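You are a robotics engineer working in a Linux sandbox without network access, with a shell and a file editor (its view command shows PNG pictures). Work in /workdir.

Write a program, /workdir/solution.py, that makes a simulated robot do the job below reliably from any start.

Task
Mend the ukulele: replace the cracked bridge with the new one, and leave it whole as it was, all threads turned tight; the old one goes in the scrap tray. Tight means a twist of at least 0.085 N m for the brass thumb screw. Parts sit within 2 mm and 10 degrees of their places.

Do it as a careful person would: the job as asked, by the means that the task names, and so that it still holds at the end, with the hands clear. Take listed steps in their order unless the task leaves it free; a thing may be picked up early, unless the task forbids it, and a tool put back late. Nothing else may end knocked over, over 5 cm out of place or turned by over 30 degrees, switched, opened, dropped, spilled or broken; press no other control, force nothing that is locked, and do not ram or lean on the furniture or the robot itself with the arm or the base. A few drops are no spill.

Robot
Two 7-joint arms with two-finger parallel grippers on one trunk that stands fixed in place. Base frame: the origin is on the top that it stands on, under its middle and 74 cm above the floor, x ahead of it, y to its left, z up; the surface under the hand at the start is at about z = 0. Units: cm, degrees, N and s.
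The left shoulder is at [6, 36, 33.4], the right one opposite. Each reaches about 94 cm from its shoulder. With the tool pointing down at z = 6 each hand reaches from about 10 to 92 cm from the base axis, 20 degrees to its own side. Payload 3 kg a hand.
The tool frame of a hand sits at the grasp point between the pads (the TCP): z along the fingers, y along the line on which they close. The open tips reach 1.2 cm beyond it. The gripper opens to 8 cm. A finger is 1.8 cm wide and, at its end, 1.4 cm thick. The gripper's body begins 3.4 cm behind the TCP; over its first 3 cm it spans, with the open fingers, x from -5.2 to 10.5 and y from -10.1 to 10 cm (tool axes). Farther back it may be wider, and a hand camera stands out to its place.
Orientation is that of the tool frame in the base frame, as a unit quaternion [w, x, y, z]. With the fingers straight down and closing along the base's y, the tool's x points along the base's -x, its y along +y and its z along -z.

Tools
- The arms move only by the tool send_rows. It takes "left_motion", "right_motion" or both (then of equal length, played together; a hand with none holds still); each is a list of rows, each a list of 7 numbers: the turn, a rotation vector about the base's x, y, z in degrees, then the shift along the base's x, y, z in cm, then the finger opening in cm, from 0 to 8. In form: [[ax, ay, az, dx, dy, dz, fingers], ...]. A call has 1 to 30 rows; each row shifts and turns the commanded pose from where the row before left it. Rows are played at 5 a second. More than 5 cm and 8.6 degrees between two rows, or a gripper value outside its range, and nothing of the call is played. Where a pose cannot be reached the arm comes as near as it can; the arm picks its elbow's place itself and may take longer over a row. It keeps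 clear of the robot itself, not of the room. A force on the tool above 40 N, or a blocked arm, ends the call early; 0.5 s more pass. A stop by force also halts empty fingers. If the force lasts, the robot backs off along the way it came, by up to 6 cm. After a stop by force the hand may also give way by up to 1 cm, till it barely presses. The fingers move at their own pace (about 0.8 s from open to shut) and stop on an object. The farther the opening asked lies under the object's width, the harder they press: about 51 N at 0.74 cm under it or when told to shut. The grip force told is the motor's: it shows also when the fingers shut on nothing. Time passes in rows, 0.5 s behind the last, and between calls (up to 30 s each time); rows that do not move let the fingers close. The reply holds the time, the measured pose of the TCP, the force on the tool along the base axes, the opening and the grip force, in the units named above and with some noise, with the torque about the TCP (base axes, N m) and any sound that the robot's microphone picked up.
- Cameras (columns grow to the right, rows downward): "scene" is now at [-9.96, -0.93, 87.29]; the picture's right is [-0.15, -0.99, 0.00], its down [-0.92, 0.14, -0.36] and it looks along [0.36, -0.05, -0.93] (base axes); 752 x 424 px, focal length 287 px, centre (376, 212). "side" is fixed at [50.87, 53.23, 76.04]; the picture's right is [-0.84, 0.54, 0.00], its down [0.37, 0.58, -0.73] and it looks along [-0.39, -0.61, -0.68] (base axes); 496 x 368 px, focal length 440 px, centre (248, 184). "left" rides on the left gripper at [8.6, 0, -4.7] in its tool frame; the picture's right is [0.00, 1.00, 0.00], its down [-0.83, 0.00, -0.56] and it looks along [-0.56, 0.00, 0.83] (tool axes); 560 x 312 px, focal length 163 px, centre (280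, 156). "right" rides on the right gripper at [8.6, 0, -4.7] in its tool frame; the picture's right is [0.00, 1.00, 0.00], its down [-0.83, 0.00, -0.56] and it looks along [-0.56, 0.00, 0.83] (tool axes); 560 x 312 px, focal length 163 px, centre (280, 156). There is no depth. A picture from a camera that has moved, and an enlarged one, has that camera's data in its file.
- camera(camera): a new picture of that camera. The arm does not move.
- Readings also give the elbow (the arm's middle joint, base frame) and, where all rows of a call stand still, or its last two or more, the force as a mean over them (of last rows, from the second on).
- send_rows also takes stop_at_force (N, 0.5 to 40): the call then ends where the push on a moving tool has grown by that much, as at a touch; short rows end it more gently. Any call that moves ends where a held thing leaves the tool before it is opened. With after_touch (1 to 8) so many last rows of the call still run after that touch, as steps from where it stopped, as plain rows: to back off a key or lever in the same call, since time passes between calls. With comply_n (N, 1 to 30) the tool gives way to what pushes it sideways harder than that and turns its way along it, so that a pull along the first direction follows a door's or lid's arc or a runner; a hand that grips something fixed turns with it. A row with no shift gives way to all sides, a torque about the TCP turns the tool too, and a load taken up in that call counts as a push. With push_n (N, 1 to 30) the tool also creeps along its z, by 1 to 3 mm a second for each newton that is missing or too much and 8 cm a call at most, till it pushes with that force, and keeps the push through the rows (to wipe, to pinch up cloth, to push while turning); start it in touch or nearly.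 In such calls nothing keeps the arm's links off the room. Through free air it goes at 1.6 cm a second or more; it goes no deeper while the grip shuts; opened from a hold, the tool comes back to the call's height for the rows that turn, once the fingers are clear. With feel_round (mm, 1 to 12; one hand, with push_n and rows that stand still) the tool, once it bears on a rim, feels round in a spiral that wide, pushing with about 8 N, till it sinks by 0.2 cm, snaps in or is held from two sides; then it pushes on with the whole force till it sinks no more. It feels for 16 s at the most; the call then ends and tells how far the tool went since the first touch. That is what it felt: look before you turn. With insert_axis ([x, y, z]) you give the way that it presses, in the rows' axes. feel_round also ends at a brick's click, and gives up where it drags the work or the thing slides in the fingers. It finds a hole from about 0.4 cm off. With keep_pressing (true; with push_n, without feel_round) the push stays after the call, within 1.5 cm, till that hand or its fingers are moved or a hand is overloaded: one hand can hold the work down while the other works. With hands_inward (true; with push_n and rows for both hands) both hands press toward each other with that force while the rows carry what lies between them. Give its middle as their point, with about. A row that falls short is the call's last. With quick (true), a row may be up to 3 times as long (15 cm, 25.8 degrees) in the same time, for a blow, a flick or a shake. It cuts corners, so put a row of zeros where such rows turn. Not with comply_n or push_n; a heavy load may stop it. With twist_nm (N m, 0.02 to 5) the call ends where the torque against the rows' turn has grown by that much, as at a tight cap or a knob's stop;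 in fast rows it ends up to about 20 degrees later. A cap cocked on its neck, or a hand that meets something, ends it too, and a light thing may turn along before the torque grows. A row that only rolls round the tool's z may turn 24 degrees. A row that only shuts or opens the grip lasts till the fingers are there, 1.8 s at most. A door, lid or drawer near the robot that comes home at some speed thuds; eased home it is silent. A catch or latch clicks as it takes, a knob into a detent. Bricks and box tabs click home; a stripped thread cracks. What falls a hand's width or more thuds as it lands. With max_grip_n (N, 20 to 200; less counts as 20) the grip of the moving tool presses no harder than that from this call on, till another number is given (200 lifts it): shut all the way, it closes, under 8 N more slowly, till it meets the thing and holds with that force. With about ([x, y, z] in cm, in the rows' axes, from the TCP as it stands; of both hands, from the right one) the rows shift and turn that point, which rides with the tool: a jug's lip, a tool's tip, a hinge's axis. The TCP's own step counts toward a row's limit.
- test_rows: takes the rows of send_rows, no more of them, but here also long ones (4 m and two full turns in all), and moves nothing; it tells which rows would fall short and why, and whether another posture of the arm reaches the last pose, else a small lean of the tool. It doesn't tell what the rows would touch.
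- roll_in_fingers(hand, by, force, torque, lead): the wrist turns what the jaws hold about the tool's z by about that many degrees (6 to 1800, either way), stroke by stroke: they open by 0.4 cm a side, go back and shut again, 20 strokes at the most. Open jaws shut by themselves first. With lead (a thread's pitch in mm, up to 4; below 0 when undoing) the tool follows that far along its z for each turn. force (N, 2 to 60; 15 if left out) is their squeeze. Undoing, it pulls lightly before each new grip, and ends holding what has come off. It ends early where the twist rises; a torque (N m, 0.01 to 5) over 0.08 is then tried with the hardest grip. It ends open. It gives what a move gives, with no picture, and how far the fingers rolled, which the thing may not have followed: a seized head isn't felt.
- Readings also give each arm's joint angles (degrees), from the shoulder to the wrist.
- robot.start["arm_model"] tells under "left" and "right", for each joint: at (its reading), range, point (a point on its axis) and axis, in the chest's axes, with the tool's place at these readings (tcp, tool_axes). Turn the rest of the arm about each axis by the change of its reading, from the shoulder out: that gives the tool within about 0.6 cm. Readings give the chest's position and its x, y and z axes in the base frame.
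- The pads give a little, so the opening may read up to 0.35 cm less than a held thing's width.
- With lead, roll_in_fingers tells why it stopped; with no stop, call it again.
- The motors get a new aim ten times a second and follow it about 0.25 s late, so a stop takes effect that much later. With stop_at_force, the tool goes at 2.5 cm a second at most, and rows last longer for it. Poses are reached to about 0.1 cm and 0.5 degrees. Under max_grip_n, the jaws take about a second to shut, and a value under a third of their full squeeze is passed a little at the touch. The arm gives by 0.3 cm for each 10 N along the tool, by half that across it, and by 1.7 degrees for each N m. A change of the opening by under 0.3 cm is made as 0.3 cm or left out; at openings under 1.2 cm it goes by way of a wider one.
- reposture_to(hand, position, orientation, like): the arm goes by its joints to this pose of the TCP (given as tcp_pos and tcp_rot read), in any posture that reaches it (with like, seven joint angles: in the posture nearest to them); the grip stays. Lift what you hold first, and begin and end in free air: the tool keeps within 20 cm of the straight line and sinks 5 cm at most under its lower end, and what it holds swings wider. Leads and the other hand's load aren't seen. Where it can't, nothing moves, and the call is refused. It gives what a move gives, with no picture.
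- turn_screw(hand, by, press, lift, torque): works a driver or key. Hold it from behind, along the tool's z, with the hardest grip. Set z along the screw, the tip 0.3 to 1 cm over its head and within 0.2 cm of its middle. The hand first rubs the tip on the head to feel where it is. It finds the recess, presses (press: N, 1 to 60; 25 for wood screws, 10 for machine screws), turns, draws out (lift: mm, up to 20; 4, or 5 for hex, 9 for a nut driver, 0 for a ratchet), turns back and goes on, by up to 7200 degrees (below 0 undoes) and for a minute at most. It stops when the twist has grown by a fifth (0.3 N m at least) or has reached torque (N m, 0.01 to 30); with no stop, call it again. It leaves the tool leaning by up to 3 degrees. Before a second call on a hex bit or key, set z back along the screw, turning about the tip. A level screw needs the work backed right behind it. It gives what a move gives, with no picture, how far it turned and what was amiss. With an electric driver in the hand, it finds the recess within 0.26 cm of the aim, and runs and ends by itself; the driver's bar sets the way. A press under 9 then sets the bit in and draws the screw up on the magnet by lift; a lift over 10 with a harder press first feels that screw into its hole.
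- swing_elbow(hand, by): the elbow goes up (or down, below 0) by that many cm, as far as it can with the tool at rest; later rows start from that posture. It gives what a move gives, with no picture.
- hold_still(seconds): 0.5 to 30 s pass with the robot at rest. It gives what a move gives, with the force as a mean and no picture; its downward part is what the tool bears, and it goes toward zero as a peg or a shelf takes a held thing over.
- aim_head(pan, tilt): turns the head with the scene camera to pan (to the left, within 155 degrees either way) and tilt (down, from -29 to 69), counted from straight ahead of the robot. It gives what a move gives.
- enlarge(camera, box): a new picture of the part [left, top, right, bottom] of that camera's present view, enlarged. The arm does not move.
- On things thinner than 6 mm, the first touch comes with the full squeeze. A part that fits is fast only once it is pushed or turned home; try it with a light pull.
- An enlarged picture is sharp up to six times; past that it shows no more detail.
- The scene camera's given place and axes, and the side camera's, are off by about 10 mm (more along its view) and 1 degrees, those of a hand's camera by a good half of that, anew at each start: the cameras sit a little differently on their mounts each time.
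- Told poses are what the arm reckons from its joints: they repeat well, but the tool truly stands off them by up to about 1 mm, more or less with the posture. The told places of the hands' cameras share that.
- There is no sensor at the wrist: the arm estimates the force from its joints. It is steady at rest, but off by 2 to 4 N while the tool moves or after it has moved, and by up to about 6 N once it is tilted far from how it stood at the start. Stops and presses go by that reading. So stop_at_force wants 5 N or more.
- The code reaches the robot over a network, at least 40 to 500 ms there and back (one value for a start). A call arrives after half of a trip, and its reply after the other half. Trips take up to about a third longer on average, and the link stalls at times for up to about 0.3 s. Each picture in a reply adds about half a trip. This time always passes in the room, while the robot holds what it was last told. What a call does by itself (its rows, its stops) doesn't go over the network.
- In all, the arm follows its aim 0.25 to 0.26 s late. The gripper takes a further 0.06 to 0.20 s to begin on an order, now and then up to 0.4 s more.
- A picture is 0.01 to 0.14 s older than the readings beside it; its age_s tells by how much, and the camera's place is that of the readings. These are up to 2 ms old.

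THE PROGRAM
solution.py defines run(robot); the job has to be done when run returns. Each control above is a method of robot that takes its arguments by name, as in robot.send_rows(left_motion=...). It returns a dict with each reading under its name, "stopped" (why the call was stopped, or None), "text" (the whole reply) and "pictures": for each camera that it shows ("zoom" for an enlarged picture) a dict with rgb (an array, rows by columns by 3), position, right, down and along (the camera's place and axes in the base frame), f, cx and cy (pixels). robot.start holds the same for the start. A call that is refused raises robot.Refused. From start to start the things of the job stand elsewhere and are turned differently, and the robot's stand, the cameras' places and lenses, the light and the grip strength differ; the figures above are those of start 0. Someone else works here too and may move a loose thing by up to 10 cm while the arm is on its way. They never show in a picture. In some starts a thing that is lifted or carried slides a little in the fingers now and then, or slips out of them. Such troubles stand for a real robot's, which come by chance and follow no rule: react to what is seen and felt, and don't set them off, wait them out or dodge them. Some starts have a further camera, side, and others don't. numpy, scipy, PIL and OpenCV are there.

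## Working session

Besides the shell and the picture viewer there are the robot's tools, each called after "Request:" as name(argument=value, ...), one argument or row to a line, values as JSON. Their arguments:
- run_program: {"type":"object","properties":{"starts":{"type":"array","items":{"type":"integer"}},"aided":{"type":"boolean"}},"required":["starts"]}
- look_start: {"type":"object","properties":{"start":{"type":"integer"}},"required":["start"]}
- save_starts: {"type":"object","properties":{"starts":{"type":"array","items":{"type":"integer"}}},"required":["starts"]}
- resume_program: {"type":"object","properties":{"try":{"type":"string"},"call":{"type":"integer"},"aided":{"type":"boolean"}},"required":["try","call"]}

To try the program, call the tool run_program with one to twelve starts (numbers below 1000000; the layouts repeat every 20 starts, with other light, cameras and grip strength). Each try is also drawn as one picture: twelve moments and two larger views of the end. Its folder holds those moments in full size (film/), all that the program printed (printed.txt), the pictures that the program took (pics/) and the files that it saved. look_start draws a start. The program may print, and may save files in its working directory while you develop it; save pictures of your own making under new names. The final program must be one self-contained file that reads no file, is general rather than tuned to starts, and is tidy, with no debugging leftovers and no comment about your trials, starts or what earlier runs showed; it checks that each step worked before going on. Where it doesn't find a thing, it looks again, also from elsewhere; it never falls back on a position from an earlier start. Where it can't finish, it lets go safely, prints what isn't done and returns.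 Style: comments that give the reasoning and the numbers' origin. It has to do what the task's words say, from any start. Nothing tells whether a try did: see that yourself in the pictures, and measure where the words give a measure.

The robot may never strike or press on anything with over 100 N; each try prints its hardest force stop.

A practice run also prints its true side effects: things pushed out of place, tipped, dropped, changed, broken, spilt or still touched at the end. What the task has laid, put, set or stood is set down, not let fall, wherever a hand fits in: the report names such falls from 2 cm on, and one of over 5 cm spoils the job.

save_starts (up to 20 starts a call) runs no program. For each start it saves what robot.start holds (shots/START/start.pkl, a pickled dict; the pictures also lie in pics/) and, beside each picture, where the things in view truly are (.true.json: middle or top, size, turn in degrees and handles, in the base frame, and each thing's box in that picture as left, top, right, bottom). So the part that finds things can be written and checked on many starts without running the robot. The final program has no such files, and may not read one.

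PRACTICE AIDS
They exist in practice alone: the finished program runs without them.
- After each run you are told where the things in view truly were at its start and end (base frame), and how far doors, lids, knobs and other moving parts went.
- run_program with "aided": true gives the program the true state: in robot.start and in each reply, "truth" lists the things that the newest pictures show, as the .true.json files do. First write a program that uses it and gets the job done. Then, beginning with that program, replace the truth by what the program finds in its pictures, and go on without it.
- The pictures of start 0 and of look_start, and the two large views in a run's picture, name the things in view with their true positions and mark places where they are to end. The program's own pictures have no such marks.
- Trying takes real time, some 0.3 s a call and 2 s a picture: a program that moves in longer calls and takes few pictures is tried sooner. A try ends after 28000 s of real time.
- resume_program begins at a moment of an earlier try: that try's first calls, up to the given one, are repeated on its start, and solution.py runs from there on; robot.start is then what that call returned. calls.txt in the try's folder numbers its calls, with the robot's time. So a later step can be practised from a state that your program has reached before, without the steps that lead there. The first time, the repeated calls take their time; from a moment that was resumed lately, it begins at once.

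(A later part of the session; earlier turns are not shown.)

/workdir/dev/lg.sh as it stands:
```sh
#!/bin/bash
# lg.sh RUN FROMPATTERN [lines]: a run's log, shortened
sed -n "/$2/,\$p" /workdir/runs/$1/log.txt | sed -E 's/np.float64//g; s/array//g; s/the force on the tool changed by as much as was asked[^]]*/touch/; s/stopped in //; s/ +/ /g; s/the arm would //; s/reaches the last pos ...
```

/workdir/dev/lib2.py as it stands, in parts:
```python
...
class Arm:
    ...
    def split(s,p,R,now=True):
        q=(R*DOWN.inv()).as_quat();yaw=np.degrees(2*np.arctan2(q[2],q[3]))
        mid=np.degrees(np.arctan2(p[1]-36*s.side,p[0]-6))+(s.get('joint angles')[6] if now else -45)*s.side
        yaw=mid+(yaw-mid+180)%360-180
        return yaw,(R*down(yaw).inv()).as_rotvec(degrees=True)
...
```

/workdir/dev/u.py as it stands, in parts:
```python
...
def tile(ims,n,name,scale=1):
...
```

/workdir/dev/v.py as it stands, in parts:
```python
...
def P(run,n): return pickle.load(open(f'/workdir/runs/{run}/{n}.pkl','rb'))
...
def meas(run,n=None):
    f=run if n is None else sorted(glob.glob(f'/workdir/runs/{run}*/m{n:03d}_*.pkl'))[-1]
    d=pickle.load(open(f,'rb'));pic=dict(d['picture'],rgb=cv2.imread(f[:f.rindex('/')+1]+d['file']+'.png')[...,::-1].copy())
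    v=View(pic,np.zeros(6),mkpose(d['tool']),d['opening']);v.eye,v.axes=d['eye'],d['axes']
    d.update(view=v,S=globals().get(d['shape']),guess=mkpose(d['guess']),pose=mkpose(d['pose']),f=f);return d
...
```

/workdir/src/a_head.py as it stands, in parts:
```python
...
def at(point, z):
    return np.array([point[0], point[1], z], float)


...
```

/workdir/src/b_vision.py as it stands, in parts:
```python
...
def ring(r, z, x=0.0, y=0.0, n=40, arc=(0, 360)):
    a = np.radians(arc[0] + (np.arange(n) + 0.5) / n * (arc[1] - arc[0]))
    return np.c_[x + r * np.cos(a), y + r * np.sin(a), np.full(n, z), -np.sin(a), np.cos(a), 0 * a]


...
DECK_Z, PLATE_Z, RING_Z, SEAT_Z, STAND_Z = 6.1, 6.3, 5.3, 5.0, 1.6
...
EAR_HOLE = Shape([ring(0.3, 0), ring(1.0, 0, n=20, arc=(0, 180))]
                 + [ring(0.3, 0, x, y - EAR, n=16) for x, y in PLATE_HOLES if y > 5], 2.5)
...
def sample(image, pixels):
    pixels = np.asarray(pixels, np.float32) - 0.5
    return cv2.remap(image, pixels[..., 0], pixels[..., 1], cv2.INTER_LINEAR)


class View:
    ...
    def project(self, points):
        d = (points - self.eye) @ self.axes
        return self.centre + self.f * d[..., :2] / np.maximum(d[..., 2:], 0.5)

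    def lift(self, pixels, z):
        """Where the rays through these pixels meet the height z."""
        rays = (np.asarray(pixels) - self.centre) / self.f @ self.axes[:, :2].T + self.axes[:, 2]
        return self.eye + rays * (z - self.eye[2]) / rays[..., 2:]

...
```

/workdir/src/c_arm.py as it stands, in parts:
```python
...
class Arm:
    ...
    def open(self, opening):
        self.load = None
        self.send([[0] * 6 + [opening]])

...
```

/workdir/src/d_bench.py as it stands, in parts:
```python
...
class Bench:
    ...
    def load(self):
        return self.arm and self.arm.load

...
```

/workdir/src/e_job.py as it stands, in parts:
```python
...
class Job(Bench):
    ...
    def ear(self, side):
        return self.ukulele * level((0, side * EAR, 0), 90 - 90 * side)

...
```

```bash
cd /workdir; dev/lg.sh 018_start46 "STEP put the cover plate on" 95
```

```text
590#220 #### STEP put the cover plate on
590#220 == pick cover plate cpu87
597#222 approach (0, 'right', ([ 5.99, 16.57, 7.32]), ([60., 0., 0., -0.]), [73, 24, 16, 132, -14, 26, 40])
597#223 m083_PLATE r 1.5 ly [ 6.05 16.62 0.8 ] y-120.4 t0.0 s0.98 ([6.0, 16.5, 1.1], 150.0, 0)
601#225 m084_PLATE r 0.4 ly [ 6.04 16.63 0.8 ] y-120.4 t0.0 s0.97 ([6.0, 16.5, 1.1], 150.0, 0)
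606#227 shut (([ 5.97, 16.57, 2.26]), 2.11, 40.0)
611#229 approach (0, 'right', ([22.07, -1.83, 9.33]), ([180., 0., -0., -0.]), [12, 5, 49, 160, -15, 17, -105])
611#230 m085_PLATE r 1.0 free [22.09 -1.81 7.95] y0.8 t0.3 s0.86 ([22.1, -1.9, 8.2], -89.0, 0)
611#230 measure_load (([-0.09, -0.02, 1.46]), ([-0.25, -0.11, -0.55]))
618#234 line_up [0.06 0.04 0.8 ]
621#235 ! send_rows ['row 11 (right hand): touch] [22.17, -1.81, 7.76] [-1.2, 0.5, 5.2] 2.11
621#235 set_down ((-0.0), '[22.09 -1.78 6.3 ] y0.5 t0.3')
625#238 m086_PLATE r 0.6 free [22.21 -1.8 6.31] y0.1 t0.3 s0.96 ([22.2, -1.9, 6.6], -90.0, 0)
625#238 #### STEP start the neck screw
625#238 == pick thumb screw cpu89
630#240 approach (0, 'right', ([15.92, 14.62, 8. ]), ([90., 0., -0., -0.]), [42, 26, 34, 132, -31, 29, 10])
630#241 m087_HEAD r 1.5 ly [15.98 14.67 1.6 ] y-10.0 t0.0 s0.88 ([16.0, 14.5, 1.6], 102.0, 0)
634#243 m088_HEAD r 0.4 ly [15.98 14.66 1.6 ] y-12.1 t0.0 s0.86 ([16.0, 14.5, 1.6], 102.0, 0)
638#245 shut (([15.97, 14.72, 2.95]), 1.27, 27.6)
645#248 approach (0, 'right', ([22.17, -9.12, 10.27]), ([90., -0., 0., 0.]), [27, -8, 37, 171, 18, 17, -43])
646#250 m089_SCREW r 1.0 free [22.3 -9.22 8.23] y-0.3 t0.2 s0.84 ([22.2, -9.3, 8.2], 113.0, 0)
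646#250 measure_load (([ 0.15, -0.05, 1.35]), ([-0.09, -0.07, 0.9 ]))
646#251 m090_EAR_HOLE r 0.5 ly [22.26 -9.12 6.3 ] y-179.8 t0.0 s0.80
653#255 line_up [0. 0.02 0.77]
656#256 ! send_rows ['row 11 (right hand): touch] [22.12, -9.09, 8.11] [-2.2, -1.1, -3.4] 1.24
656#256 set_down ((-0.06), '[22.17 -9.25 6.76] y-1.1 t0.2')
662#260 m091_HEAD r 0.8 lev [22.05 -9.06 6.81] y-0.0 t0.0 s0.86 ([22.0, -9.1, 6.7], 38.0, 0)
662#260 screw_height 0.512
718#271 m092_HEAD r 0.8 lev [21.98 -9.06 6.55] y-0.0 t0.0 s0.82 ([22.0, -9.1, 6.4], 88.0, 0)
718#271 screw_height 0.248
718#271 #### STEP start the tail screw
718#271 == pick thumb screw cpu90
723#273 approach (0, 'right', ([15.97, 18.57, 8. ]), ([90., -0., 0., -0.]), [38, 34, 40, 124, -38, 36, 15])
723#274 m093_HEAD r 1.5 ly [15.99 18.64 1.6 ] y-10.0 t0.0 s0.85 ([16.0, 18.5, 1.6], -169.0, 0)
726#276 m094_HEAD r 0.4 ly [16.01 18.65 1.6 ] y-0.1 t0.0 s0.84 ([16.0, 18.5, 1.6], -169.0, 0)
731#278 shut (([15.98, 18.64, 3.01]), 1.27, 27.4)
737#281 approach (0, 'right', ([22.25, 5.49, 10.25]), ([90., 0., -0., -0.]), [16, 15, 48, 147, -27, 25, -2])
738#283 m095_SCREW r 1.0 free [22.21 5.48 8.22] y0.5 t0.2 s0.84 ([22.2, 5.3, 8.2], -168.0, 0)
738#283 measure_load (([ 0.01, -0.04, 1.41]), ([ 0. , 0.16, -0.87]))
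738#284 m096_EAR_HOLE r 0.5 ly [22.12 5.58 6.3 ] y-0.3 t0.0 s0.93
745#288 line_up [-0. 0.04 0.77]
748#289 ! send_rows ['row 8 (right hand): touch] [22.07, 5.64, 8.59] [1.0, 0.4, 1.7] 1.27
748#289 set_down ((0.36), '[22.11 5.63 7.18] y1.0 t0.2')
749#291 m097_SCREW r 1.0 free [22.12 5.53 8.17] y1.0 t0.2 s0.85 ([22.1, 5.4, 8.1], -168.0, 0)
749#291 measure_load (([ 0.15, -0.02, 1.27]), ([0.01, 0.13, 5.15]))
749#292 m098_EAR_HOLE r 0.5 ly [22.1 5.6 6.3] y-0.4 t0.0 s0.92
756#296 line_up [-0.06 -0.04 0.75]
759#297 ! send_rows ['row 6 (right hand): touch] [22.12, 5.78, 8.58] [-0.6, 0.9, 1.2] 1.27
759#297 set_down ((0.49), '[22.13 5.64 7.31] y-5.0 t0.3')
760#299 m099_SCREW r 1.0 free [22.13 5.58 8.21] y-5.0 t0.1 s0.85 ([22.1, 5.4, 8.2], -168.0, 0)
760#299 measure_load (([ 0.13, -0.03, 1.26]), ([0. , 0.12, 2.85]))
760#300 m100_EAR_HOLE r 0.5 ly [22.11 5.69 6.3 ] y-0.3 t0.0 s0.92
767#304 line_up [-0.06 0.03 0.8 ]
769#305 ! send_rows ['row 5 (right hand): touch] [22.16, 5.86, 8.57] [1.0, 0.7, 0.9] 1.27
769#305 set_down ((0.49), '[22.18 5.73 7.31] y-2.7 t0.5')
771#307 m101_SCREW r 1.0 free [22.09 5.68 8.21] y-2.7 t1.2 s0.84 ([22.1, 5.5, 8.2], -168.0, 1)
771#307 measure_load (([ 0.15, -0.04, 1.27]), ([-0.08, 0.9 , 2.86]))
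771#308 m102_EAR_HOLE r 0.5 ly [22.09 5.72 6.3 ] y-0.3 t0.0 s0.91
778#312 line_up [ 0.02 -0.03 0.77]
780#313 ! send_rows ['row 5 (right hand): touch] [22.01, 5.82, 8.56] [-0.3, 0.1, 2.0] 1.27
780#313 set_down ((0.46), '[22.06 5.69 7.28] y-2.7 t0.2')
782#315 m103_SCREW r 1.0 free [22.09 5.73 8.19] y-2.7 t0.2 s0.86 ([22.1, 5.6, 8.2], -168.0, 0)
782#315 measure_load (([ 0.17, -0.02, 1.25]), ([0.03, 0.83, 2.87]))
782#316 m104_EAR_HOLE r 0.5 ly [22.09 5.72 6.3 ] y-0.2 t0.0 s0.92
789#320 line_up [ 0.01 -0.03 0.8 ]
791#321 ! send_rows ['row 4 (right hand): touch] [22.08, 5.86, 8.72] [0.4, -0.5, 2.2] 1.27
791#321 set_down ((0.64), '[22.11 5.72 7.46] y-2.7 t0.2')
792#323 m105_SCREW r 1.0 free [22.08 5.78 8.18] y-2.7 t0.3 s0.84 ([22.1, 5.6, 8.1], -168.0, 0)
792#323 measure_load (([ 0.01, -0.01, 1.4 ]), ([0.04, 0.83, 3.62]))
792#324 m106_EAR_HOLE r 0.5 ly [22.08 5.72 6.3 ] y-0.2 t0.0 s0.91
799#328 line_up [-0.06 0.01 0.76]
802#329 ! send_rows ['row 8 (right hand): touch] [22.09, 5.71, 8.57] [-0.1, 0.8, 1.0] 1.27
802#329 set_down ((0.35), '[22.1 5.71 7.17] y-3.5 t0.3')
802#329 XXXX Failed('a thumb screw does not go into its hole') ['start_screw', 'insert_screw']
804#331 approach (0, 'right', ([22.22, 5.4 , 10.2 ]), ([90., 0., 0., 0.]), [16, 15, 48, 147, -26, 25, -3])
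806#333 m107_SCREW r 1.0 free [22.23 5.54 8.27] y-3.5 t0.9 s0.85 ([22.2, 5.4, 8.2], -168.0, 1)
806#333 measure_load (([ 0.14, -0.06, 1.25]), ([-0.01, 0.77, 11.99]))
806#334 m108_EAR_HOLE r 0.5 ly [22.1 5.74 6.3 ] y-0.3 t0.0 s0.92
813#338 line_up [0.05 0. 0.81]
815#339 ! send_rows ['row 5 (right hand): touch] [22.14, 5.84, 8.57] [0.6, -0.4, 2.4] 1.27
815#339 set_down ((0.5), '[22.2 5.72 7.32] y-11.8 t0.2')
817#341 m109_SCREW r 1.0 free [22.1 5.75 8.2 ] y-11.8 t0.3 s0.86 ([22.1, 5.6, 8.2], -167.0, 0)
817#341 measure_load (([ 0.15, -0.09, 1.25]), ([-0.03, 0.77, 10.14]))
817#342 m110_EAR_HOLE r 0.5 ly [22.13 5.74 6.3 ] y-0.3 t0.0 s0.92
824#346 line_up [0.02 0.03 0.81]
826#347 ! send_rows ['row 5 (right hand): touch] [22.07, 5.84, 8.65] [0.1, -0.1, 0.8] 1.27
826#347 set_down ((0.58), '[22.15 5.71 7.4 ] y-10.0 t0.6')
827#349 m111_SCREW r 1.0 free [22.11 5.78 8.3 ] y-10.0 t1.0 s0.88 ([22.1, 5.7, 8.3], -167.0, 1)
827#349 measure_load (([ 0.13, -0.03, 1.33]), ([-0.07, 0.83, 1. ]))
827#350 m112_EAR_HOLE r 0.5 ly [22.09 5.71 6.3 ] y-0.2 t0.0 s0.94
834#354 line_up [ 0. -0.05 0.79]
837#355 ! send_rows ['row 7 (right hand): touch] [22.16, 5.75, 8.57] [-0.2, -0.2, 1.1] 1.27
837#355 set_down ((0.42), '[22.19 5.64 7.24] y-0.8 t0.4')
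838#357 m113_SCREW r 1.0 free [22.06 5.77 8.22] y-0.9 t0.4 s0.86 ([22.0, 5.6, 8.2], -167.0, 0)
838#357 measure_load (([ 0.15, -0.04, 1.25]), ([-0.08, 0.82, -0.44]))
```

```bash
cd /workdir; cat dev/m.py; cat dev/v.py; cd dev; python3 m.py -r 2 1.2 018_start46:90,96,98,104; ls /workdir/runs/018_start46/*.png | sed -n 80,100p
```

```text
# m.py [-r] cols scale run:n,n,n ...   draws logged matches (-r: fit again with the present code)
from v import *
a=sys.argv[1:];redo=a[0]=='-r';a=a[redo:];ims=[]
for x in a[2:]:
    run,ns=x.split(':')
    for n in ns.split(','):
        d=meas(run,int(n));v=d['view']
        m=v.best(d['S'],d['guess'],*d['args'],**d['kw']) if redo else d['pose'] and v.fit(d['S'],d['pose'],[0]*6,0)
        if redo: print(run,n,d['shape'],m and ps(m))
        im=draw(v,[(d['S'],m or d['guess'])],float(a[1])*560/v.rgb.shape[1]);cv2.putText(im,f'{run} {n}',(4,14),0,.45,(255,255,0));ims.append(im)
tile(ims,int(a[0]),'t')
import sys,time; sys.path.insert(0,'/workdir/dev')
from u import *
for f in sorted(glob.glob('/workdir/src/[a-y]_*.py')): exec(compile(open(f).read(),f,'exec'))
np.set_printoptions(precision=3,suppress=True,linewidth=170)
def P(run,n): return pickle.load(open(f'/workdir/runs/{run}/{n}.pkl','rb'))
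def draw(view,items,k=1,crop=None):
    im=cv2.resize(view.rgb,None,fx=k,fy=k,interpolation=cv2.INTER_CUBIC);allp=[]
    for shape,m in items:
        pose=m.pose if isinstance(m,Match) else m
        pts,px,_=view.trace(shape,pose);allp.append(px)
        for p,q in zip(pts,px):
            ok=isinstance(m,Match) and len(m.points) and np.linalg.norm(m.points-p,axis=1).min()<.02
            cv2.circle(im,tuple(int(round((x*k-.5)*16)) for x in q),16,(0,255,0) if ok else (255,0,255),-1,cv2.LINE_AA,4)
    if crop:
        c=np.vstack(allp).mean(0)*k;im=cv2.getRectSubPix(im,crop,tuple(map(float,c)))
    return im
def ps(m):
    p=m.pose if isinstance(m,Match) else m
    return f"{p.p} yaw {p.yaw:.1f} tilt {p.tilt:.1f}"+(f" sup {m.support:.2f}" if isinstance(m,Match) else '')
def mkpose(x): return x and Pose(np.array(x[0]),Rotation.from_quat(x[1]))
def meas(run,n=None):
    f=run if n is None else sorted(glob.glob(f'/workdir/runs/{run}*/m{n:03d}_*.pkl'))[-1]
    d=pickle.load(open(f,'rb'));pic=dict(d['picture'],rgb=cv2.imread(f[:f.rindex('/')+1]+d['file']+'.png')[...,::-1].copy())
    v=View(pic,np.zeros(6),mkpose(d['tool']),d['opening']);v.eye,v.axes=d['eye'],d['axes']
    d.update(view=v,S=globals().get(d['shape']),guess=mkpose(d['guess']),pose=mkpose(d['pose']),f=f);return d
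def recal(run,ns,quiet=False):
    shots=[]
    for n in ns:
        d=meas(run,n);v=View(d['view'].picture,np.zeros(6),d['view'].tool,d['opening'])
        m=max((v.best(PLATE,d['guess'].moved(dz*Z),2,.2,yaws(2,2),FREE) for dz in (-1,0,1)),key=lambda m:m.support);shots.append((v.picture,m))
    def misses(x): return np.concatenate([((View(p,x[:6]).project(level(at(x[6:8],6.3),x[8]).apply(m.points))-m.pixels)*m.normals).sum(1) for p,m in shots])
    s=least_squares(misses,np.r_[np.zeros(6),m.pose.p[:2],0],loss='soft_l1',f_scale=.4)
    if not quiet: print(run,s.x,round(s.fun.std(),2),[(round(m.support,2),round(m.pose.p[2],2)) for _,m in shots])
    return s.x[:6]
def remeas(run,n,e):
    d=meas(run,n);v=d['view'];d['view']=View(v.picture,e,v.tool,v.opening);return d
018_start46 90 EAR_HOLE [22.26  -9.116  6.3  ] yaw -179.8 tilt 0.0 sup 0.80
018_start46 96 EAR_HOLE [22.122  5.585  6.3  ] yaw -0.3 tilt 0.0 sup 0.93
018_start46 98 EAR_HOLE [22.095  5.602  6.3  ] yaw -0.4 tilt 0.0 sup 0.92
018_start46 104 EAR_HOLE [22.089  5.717  6.3  ] yaw -0.2 tilt 0.0 sup 0.92
/workdir/runs/018_start46/m114_EAR_HOLE.png
/workdir/runs/018_start46/m115_SCREW.png
/workdir/runs/018_start46/m116_EAR_HOLE.png
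/workdir/runs/018_start46/m117_SCREW.png
/workdir/runs/018_start46/m118_EAR_HOLE.png
/workdir/runs/018_start46/m119_SCREW.png
/workdir/runs/018_start46/m120_EAR_HOLE.png
/workdir/runs/018_start46/m121_SCREW.png
/workdir/runs/018_start46/m122_EAR_HOLE.png
/workdir/runs/018_start46/m123_SCREW.png
/workdir/runs/018_start46/m124_EAR_HOLE.png
/workdir/runs/018_start46/m125_SCREW.png
/workdir/runs/018_start46/m126_EAR_HOLE.png
/workdir/runs/018_start46/m127_SCREW.png
/workdir/runs/018_start46/m128_EAR_HOLE.png
/workdir/runs/018_start46/m129_SCREW.png
/workdir/runs/018_start46/m130_EAR_HOLE.png
```

View /workdir/pics/t.png

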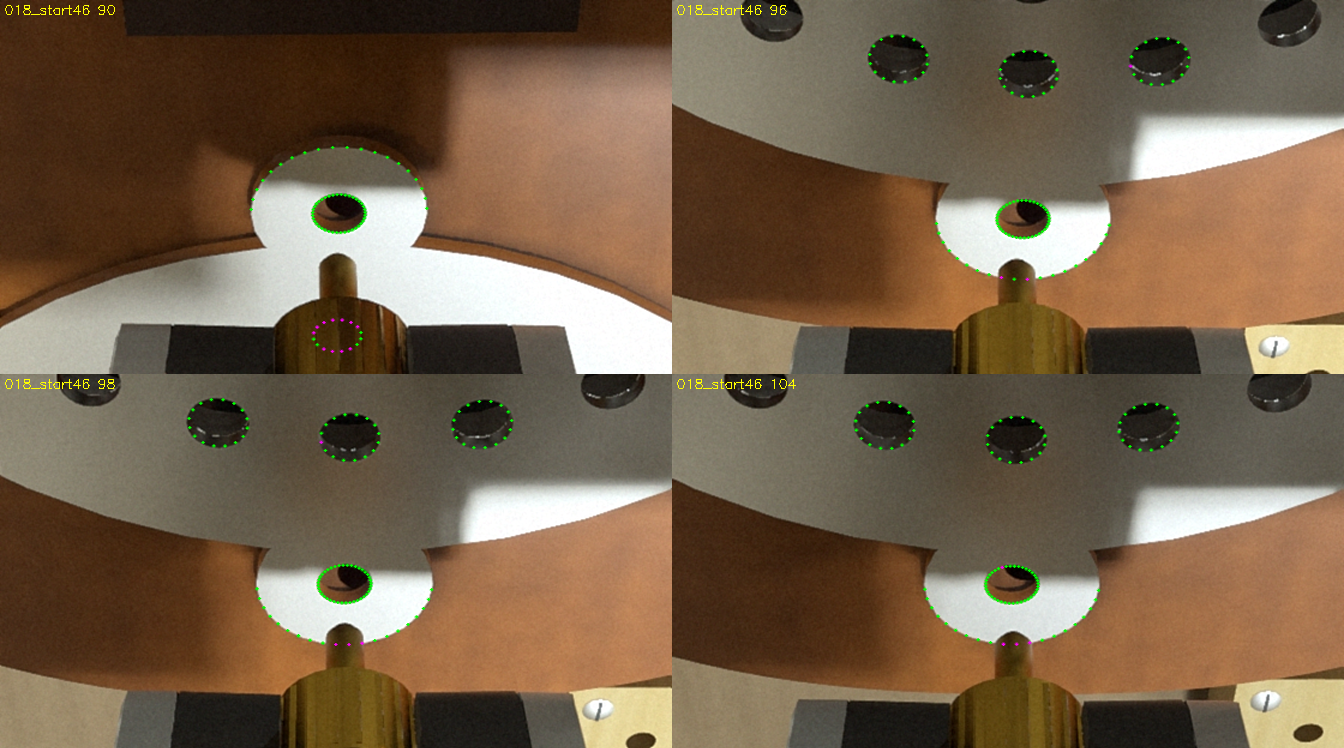

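```bash
cd /workdir/dev; cat > t7.py <<'E'
import pickle,glob,sys
for run in sys.argv[1:]:
    last={}
    for f in sorted(glob.glob(f'/workdir/runs/{run}/[mo]*.pkl'),key=lambda f:f.split('/')[-1][1:4]):
        d=pickle.load(open(f,'rb'))
        for t in d['truth']:
            if 'centre' not in t or not any(k in t['name'] for k in ('cover','new','tray','stand','block')): continue
            c=t['centre'];n=t['name']
            if n not in last or max(abs(a-b) for a,b in zip(c,last[n][0]))>.6:
                if c[2]<3: print(run,f.split('/')[-1],n,c,t.get('yaw'),'prev seen',last.get(n))
            last[n]=(c,f.split('/')[-1])
E
python3 t7.py 018_start47 018_start49; python3 - <<'E'
import pickle
d=pickle.load(open('/workdir/runs/018_start47/o085.pkl','rb'))
for t in d['truth']: print({k:v for k,v in t.items() if k in('name','centre','size','yaw')})
from v import *
e=P('018_start49',sorted(glob.glob('/workdir/runs/018_start49/o*.pkl'))[-1][-8:-4])
tile([cv2.resize(x['wide']['rgb'][100:424,120:632],None,fx=1.5,fy=1.5,interpolation=cv2.INTER_CUBIC) for x in (d,e)],2,'t')
E
```

```text
018_start47 o001.pkl new bridge [31.2, 20.3, 0.8] 81.0 prev seen None
018_start47 m003_PLATE.pkl scrap tray [14.0, -25.5, 1.1] -90.0 prev seen None
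018_start47 m051_STAND.pkl open nickel cover [33.0, 50.0, 0.9] -90.0 prev seen None
018_start47 m069_PLATE.pkl cover plate [6.1, 16.5, 1.1] 150.0 prev seen ([6.0, 16.4, 3.6], 'm068_PLATE.pkl')
018_start47 m083_PLATE.pkl cover plate [2.5, 22.0, 1.1] 150.0 prev seen ([6.1, 16.5, 1.1], 'm082_BRIDGE.pkl')
018_start49 o001.pkl new bridge [29.3, 23.1, 0.8] -155.0 prev seen None
018_start49 m003_PLATE.pkl scrap tray [19.0, -25.5, 1.1] -90.0 prev seen None
018_start49 m051_STAND.pkl open nickel cover [38.0, 50.0, 0.9] -90.0 prev seen None
018_start49 m069_PLATE.pkl cover plate [11.0, 16.5, 1.1] 150.0 prev seen ([11.0, 16.5, 3.6], 'm068_PLATE.pkl')
018_start49 m081_PLATE.pkl cover plate [4.9, 21.7, 1.1] 152.0 prev seen ([11.0, 16.5, 1.1], 'm080_BRIDGE.pkl')
{'name': 'new bridge', 'centre': [22.1, -2.1, 5.8], 'size': [4.0, 4.0, 1.6], 'yaw': 91.0}
{'name': 'cover plate', 'centre': [2.5, 22.0, 1.1], 'size': [16.6, 13.6, 2.2], 'yaw': 150.0}
{'name': 'brass thumb screw', 'centre': [16.0, 18.5, 1.6], 'size': [1.4, 1.4, 2.1], 'yaw': 115.0}
{'name': 'brass thumb screw', 'centre': [16.0, 14.6, 1.6], 'size': [1.4, 1.4, 2.1], 'yaw': 102.0}
{'name': 'cracked bridge', 'centre': [13.8, -23.5, 1.2], 'size': [4.0, 4.0, 1.6], 'yaw': -10.0}
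{'name': 'scrap tray', 'size': [9.0, 7.0], 'yaw': 90.0}
```

View /workdir/pics/t.png

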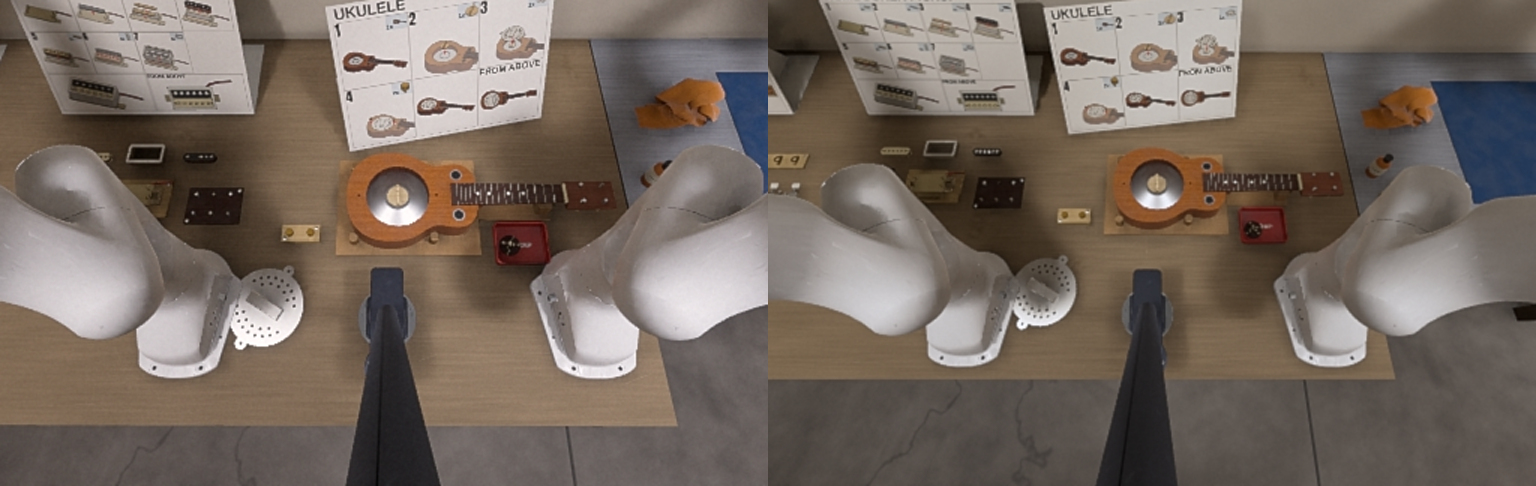

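```bash
cd /workdir; for r in runs/017* runs/018*; do echo "${r##*/}: $(grep -E 'measure_load|STEP' $r/log.txt | grep -A1 STEP | grep measure_load | sed -E 's/.*measure_load//; s/array//g; s/[][() ]//g' | awk -F, '{printf "[%.1f %.1f %.1f|%.0f %.0f] ",$1,$2,$3,$4,$5}')"; done; dev/lg.sh 015_start31 "pick cracked" 24
```

```text
017_start20: [-0.0 0.0 1.4|0 -0] [0.1 -0.0 1.4|0 -0] 
017_start23: [-0.1 0.0 1.4|-0 -0] [-0.1 0.0 1.3|-0 -0] [0.0 0.0 1.6|-0 -0] [-0.6 0.1 1.8|0 -0] [0.1 0.0 1.5|-0 -0] [-0.0 0.0 1.4|0 -0] [-0.0 -0.0 1.4|0 0] 
017_start28: [0.1 0.0 1.4|0 -0] [0.1 0.0 1.4|0 0] [0.1 0.0 1.5|-0 0] [-0.1 0.0 1.9|0 0] [-0.0 -0.0 1.5|-0 -0] [-0.1 0.0 1.5|0 -0] [-0.0 0.0 1.5|0 0] 
017_start31: [-0.1 -0.0 1.4|0 -0] [0.0 0.0 1.4|0 0] [-0.0 -0.0 1.5|-0 -0] [0.4 0.0 1.9|1 0] [0.0 0.1 1.5|-0 -0] [-0.0 -0.0 1.4|-0 0] [-0.0 0.0 1.4|0 0] 
017_start34: 
017_start36: [-0.0 -0.0 1.4|0 0] [0.0 0.0 1.4|-0 0] [-0.1 0.0 1.5|0 -0] [-0.1 0.0 1.9|0 -0] [0.1 0.0 1.5|0 0] [-0.0 0.0 1.4|0 -0] [0.0 0.0 1.4|0 0] 
018_start40: [0.1 0.0 1.4|0 -0] [0.1 0.1 1.4|0 0] [0.0 0.0 1.4|-0 0] [-0.1 0.0 1.9|0 0] [-0.1 0.0 1.5|0 0] [0.0 0.0 1.4|0 0] [-0.1 0.0 1.5|0 0] 
018_start41: [-0.0 0.0 1.4|-0 0] [-0.0 -0.0 1.4|-0 0] [0.0 0.1 1.4|-0 0] [0.1 -0.0 1.9|0 -0] [0.1 -0.0 1.4|-0 0] [0.1 -0.0 1.4|-0 0] [-0.0 0.0 1.4|-0 -0] 
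018_start42: [0.0 0.0 1.4|1 -0] [-0.1 -0.0 1.4|0 -0] [0.2 0.0 1.5|0 -0] [-0.1 -0.0 1.9|-0 -1] [0.1 -0.0 1.5|-0 0] [0.0 0.0 1.4|0 -0] [0.0 0.0 1.4|-0 -0] 
018_start44: [0.1 0.1 1.4|-0 0] [0.1 0.1 1.4|-0 -0] [0.0 0.0 1.5|0 -0] [0.1 0.0 1.9|1 -0] [-0.1 0.0 1.4|0 -0] [-0.0 0.1 1.4|0 -0] [-0.1 0.0 1.4|0 -0] 
018_start45: [0.1 -0.0 1.5|0 -0] [0.1 -0.0 1.5|0 -0] [0.2 -0.0 1.5|0 0] [-0.8 0.0 2.0|0 -0] [-0.1 0.0 1.5|-0 0] [-0.0 0.0 1.4|-0 0] [0.1 -0.0 1.4|-0 -0] 
018_start46: [-0.1 -0.0 1.4|0 -0] [0.0 -0.0 1.4|-0 0] [-0.1 -0.1 1.5|0 0] [-0.0 -0.1 1.9|1 -1] [-0.1 -0.0 1.5|-0 -0] [0.1 -0.1 1.4|-0 -0] [0.0 -0.0 1.4|0 0] 
018_start47: [-0.0 -0.0 1.4|-0 0] [0.0 -0.0 1.4|0 0] [0.0 -0.0 1.5|-0 -0] [0.0 0.0 1.9|-0 -0] 
018_start49: [-0.1 -0.0 1.7|1 -1] [0.0 -0.0 1.4|0 -0] [-0.1 -0.0 1.6|0 -0] [0.0 0.0 1.9|0 0] 
018_start50: [-0.0 -0.1 1.4|-0 -0] [-0.1 -0.1 1.4|-0 0] [-0.0 -0.1 1.4|0 0] [-0.1 0.0 1.8|-0 -2] [0.0 0.0 1.5|-0 0] [-0.1 -0.0 1.4|-0 0] [-0.0 -0.0 1.4|-0 -0] 
018_start52: [0.0 -0.0 1.4|0 -0] [0.0 0.0 1.4|0 0] [-0.3 -0.0 1.5|0 -26] [-0.1 0.0 1.9|-0 0] [-0.0 -0.1 1.4|-0 4] [0.1 0.0 1.5|-0 0] [-0.0 -0.0 1.4|-0 0] 
018_start53: [0.1 -0.1 1.4|0 -0] [0.1 -0.1 1.4|-0 -0] [-0.1 -0.1 1.6|1 -17] [-0.1 0.0 1.9|-0 -1] [0.1 0.0 1.6|-0 -0] [0.0 -0.1 1.5|0 0] [0.1 -0.1 1.5|-0 0] 
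018_start54: [-0.0 -0.0 1.4|0 -0] [-0.0 -0.0 1.4|0 -0] [-0.0 0.0 1.4|0 0] [-0.1 0.0 1.9|-0 -0] [0.0 -0.1 1.5|-1 -0] [0.1 -0.0 1.4|0 0] [-0.0 -0.0 1.5|0 0] 
436#167 == pick cracked bridge cpu88
438#169 approach (0, 'left', ([26.99, 2.89, 11.84]), ([-180., -0., -0., 0.]), [72, 0, -14, 158, -1, 22, -121])
438#170 m075_BRIDGE r 1.5 ly [26.91 2.93 5. ] y0.5 t0.0 s0.61 ([27.0, 3.0, 5.8], -90.0, 0)
440#172 m076_BRIDGE r 0.4 ly [26.88 2.94 5. ] y-0.2 t0.0 s0.54 ([27.0, 3.0, 5.8], -90.0, 0)
444#174 shut (([26.89, 2.97, 6.83]), 0.41, 29.6)
449#177 approach (222, 'left', ([ 16.67, -19.45, 12.34]), ([-137., -4., -7., 0.]), [93, 20, -13, 128, -4, 26, -53])
449#178 m077_TRAY r 1.5 ly [ 18.92 -20.53 0. ] y-0.0 t0.0 s0.89 ([19.0, -20.5, 1.1], -90.0, 0)
456#180 ! send_rows ['row 12 (left hand): touch] [17.91, -20.32, 2.43] [-0.4, -0.1, 1.2] 0.41
460#183 m078_BRIDGE r 2 ly [ 18.16 -20.37 0.4 ] y43.5 t0.0 s0.65 ([18.2, -20.3, 1.2], -47.0, 0)
460#183 == seat_new_bridge cpu90
460#183 == survey new bridge cpu90
471#191 find_leaflets (['[ 48.5 -10.47 0. ] y-3.1 t0.0', '[58.68 54.54 0. ] y-0.1 t0.0'], [])
471#192 m080_BRIDGE r 1.0 ly [22.98 20.22 0. ] y90.1 t0.0 s0.25
471#193 m081_BRIDGE r 1.0 ly [ 18.89 -12.97 0. ] y-0.0 t0.0 s0.21
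471#194 m082_BRIDGE r 1.0 ly [ 26.61 -16.51 0. ] y-89.5 t0.0 s0.32
471#195 m083_BRIDGE r 1.0 ly [22.47 20.19 0. ] y90.0 t0.0 s0.25
486#199 find_leaflets (['[ 48.31 -10.41 0. ] y-2.6 t0.0', '[58.37 54.44 0. ] y-0.6 t0.0'], [])
486#200 m085_BRIDGE r 1.0 ly [22.35 20.19 0. ] y89.8 t0.0 s0.24
486#201 m086_BRIDGE r 1.0 ly [16.42 10.79 0. ] y89.6 t0.0 s0.26
486#202 m087_BRIDGE r 1.0 ly [42.04 17.34 0. ] y40.5 t0.0 s0.78 ([42.0, 17.2, 0.8], 131.0, 0)
486#202 == pick new bridge cpu112
503#206 approach (None, 'right', ([31.98, -2.71, 44.26]), ([52., -0., 0., -0.]), [49, -25, 2, 128, 1, 77, -1])
518#213 approach (10, 'left', ([41.36, 18.14, 6.86]), ([-50., -9., -8., -0.]), [53, 13, -15, 154, 73, 6, -84])
518#214 m088_BRIDGE r 1.5 ly [42.1 17.14 0. ] y44.7 t0.0 s0.57 ([42.0, 17.2, 0.8], 131.0, 0)
```

```bash
cd /workdir/dev; python3 m.py 2 1.2 018_start47:69,83 018_start46:84,85; nproc
```

```text
2
```

View /workdir/pics/t.png

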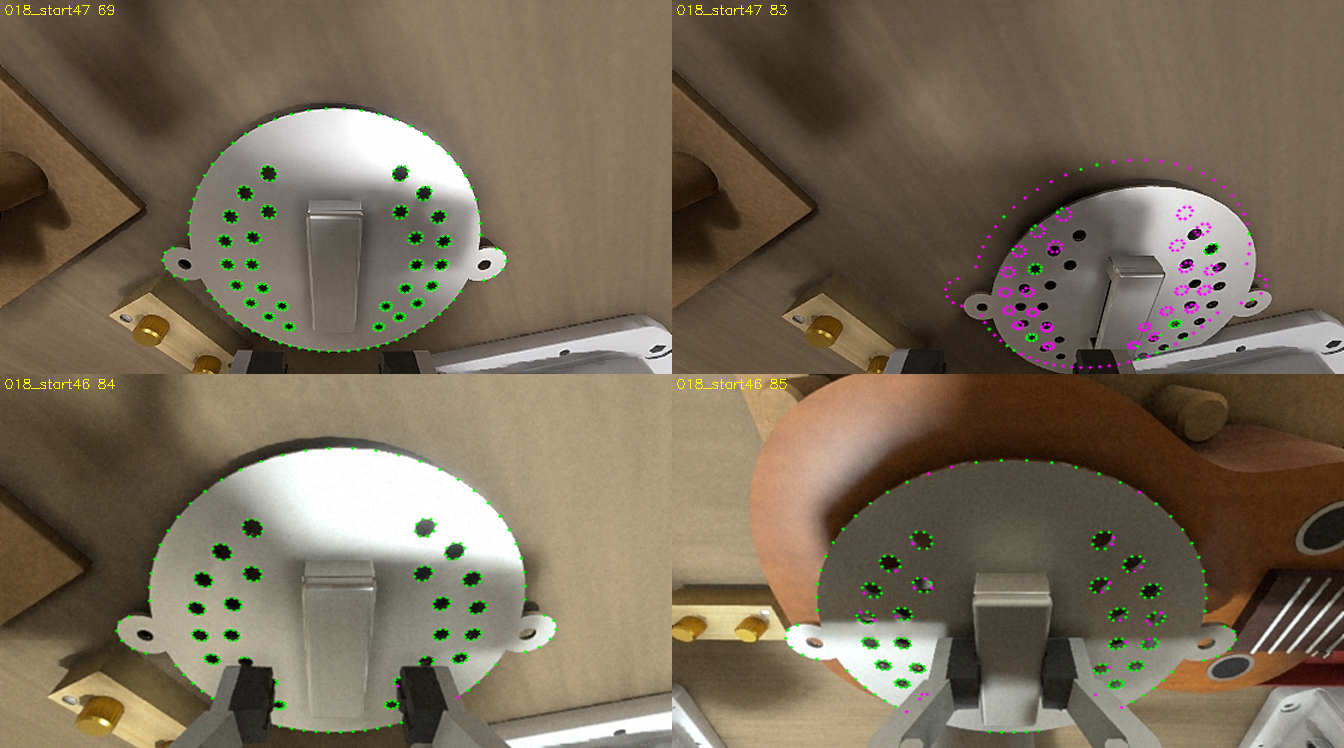

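```bash
cd /workdir/dev; cat > t8.py <<'E'
from v import *
import re
def thread(view,ear):
    g=np.mgrid[-.26:.27:.02,-.26:.27:.02].reshape(2,-1).T
    g=np.c_[g[np.hypot(*g.T)<.26],np.zeros((np.hypot(*g.T)<.26).sum())]
    px=view.project(ear.p+g)
    dark=-np.log(sample(view.rgb,px[None])[0].mean(axis=1)+5)
    deck=view.lift(px,DECK_Z)
    c=at(ear.p,DECK_Z)+1.2*g
    inside=np.clip((0.25-np.linalg.norm(deck-c[:,None],axis=2))/.04+.5,0,1)
    inside=inside-inside.mean(axis=1,keepdims=True);dark=dark-dark.mean()
    s=inside@dark/(np.linalg.norm(inside,axis=1)*np.linalg.norm(dark)+1e-6)
    return c[s.argmax()],s.max()
ims=[]
for r in sorted(glob.glob('/workdir/runs/01[78]*')):
    fs=sorted(glob.glob(r+'/m*EAR_HOLE.pkl'))
    for f in fs[:4]:
        d=meas(f);v=d['view'];c,s=thread(v,d['pose'])
        n=int(f.split('/')[-1][1:4]);nx=glob.glob(r+f'/m{n+1:03d}_HEAD.pkl')
        print(r[-11:],n,(c-d['pose'].p)[:2].round(2),round(s,2),(meas(nx[0])['pose'].p-d['pose'].p)[:2].round(2) if nx else 'MISS')
        k=3;im=cv2.resize(v.rgb,None,fx=k,fy=k,interpolation=cv2.INTER_CUBIC)
        for q in v.project(c+ring(.25,0,n=24)[:,:3]): cv2.circle(im,tuple(int(x*k) for x in q),1,(0,255,0),-1)
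        im=cv2.getRectSubPix(im,(170,130),tuple(map(float,v.project(d['pose'].p)*k)));cv2.putText(im,f'{r[-2:]} {n}',(2,12),0,.4,(255,0,0));ims.append(im)
tile(ims,8,'t')
E
python3 t8.py
```

```text
017_start23 92 [-0.05  0.02] 0.94 MISS
017_start23 100 [-0.02  0.05] 0.93 MISS
017_start28 93 [0.12 0.05] 0.85 MISS
017_start28 101 [0.   0.05] 0.91 MISS
017_start31 92 [-0.02  0.05] 0.92 MISS
017_start31 94 [-0.02  0.05] 0.91 MISS
017_start31 102 [0.   0.05] 0.96 MISS
017_start31 104 [0.   0.05] 0.95 MISS
017_start36 93 [0.14 0.05] 0.9 MISS
017_start36 101 [-0.02  0.05] 0.93 MISS
018_start40 92 [-0.1  0. ] 0.94 [-0.1  -0.15]
018_start40 98 [-0.12  0.  ] 0.94 [-0.11 -0.06]
018_start41 94 [-0.1  -0.05] 0.94 MISS
018_start41 96 [-0.1  -0.05] 0.93 [-0.17  0.02]
018_start41 102 [-0.05 -0.05] 0.93 [-0.   -0.12]
018_start42 91 [-0.02  0.05] 0.95 [-0.08 -0.06]
018_start42 97 [0.   0.05] 0.87 [-0.08  0.01]
018_start44 92 [ 0.07 -0.02] 0.92 [ 0.03 -0.01]
018_start44 98 [-0.02  0.02] 0.89 [-0.03 -0.06]
018_start45 91 [-0.05  0.  ] 0.94 [-0.08 -0.12]
018_start45 97 [ 0.02 -0.05] 0.91 [-0.02 -0.08]
018_start46 90 [-0.12  0.  ] 0.92 [-0.21  0.06]
018_start46 96 [-0.19  0.02] 0.92 MISS
018_start46 98 [-0.19  0.02] 0.93 MISS
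018_start46 100 [-0.19 -0.05] 0.93 MISS
018_start50 88 [-0.02 -0.12] 0.94 MISS
018_start50 90 [-0.02 -0.12] 0.94 [-0.05 -0.2 ]
018_start50 96 [-0.14 -0.1 ] 0.93 MISS
018_start50 98 [-0.14 -0.1 ] 0.92 MISS
018_start52 89 [-0.1   0.05] 0.73 MISS
018_start52 91 [-0.05  0.05] 0.71 MISS
018_start52 93 [-0.07  0.02] 0.75 MISS
018_start52 95 [-0.05  0.02] 0.75 MISS
018_start53 90 [-0.12  0.02] 0.93 [-0.07 -0.09]
018_start53 98 [-0.1   0.02] 0.93 [-0.15  0.01]
018_start54 88 [ 0.02 -0.05] 0.92 [-0.08 -0.06]
018_start54 94 [-0.17 -0.02] 0.95 [-0.12 -0.07]
```

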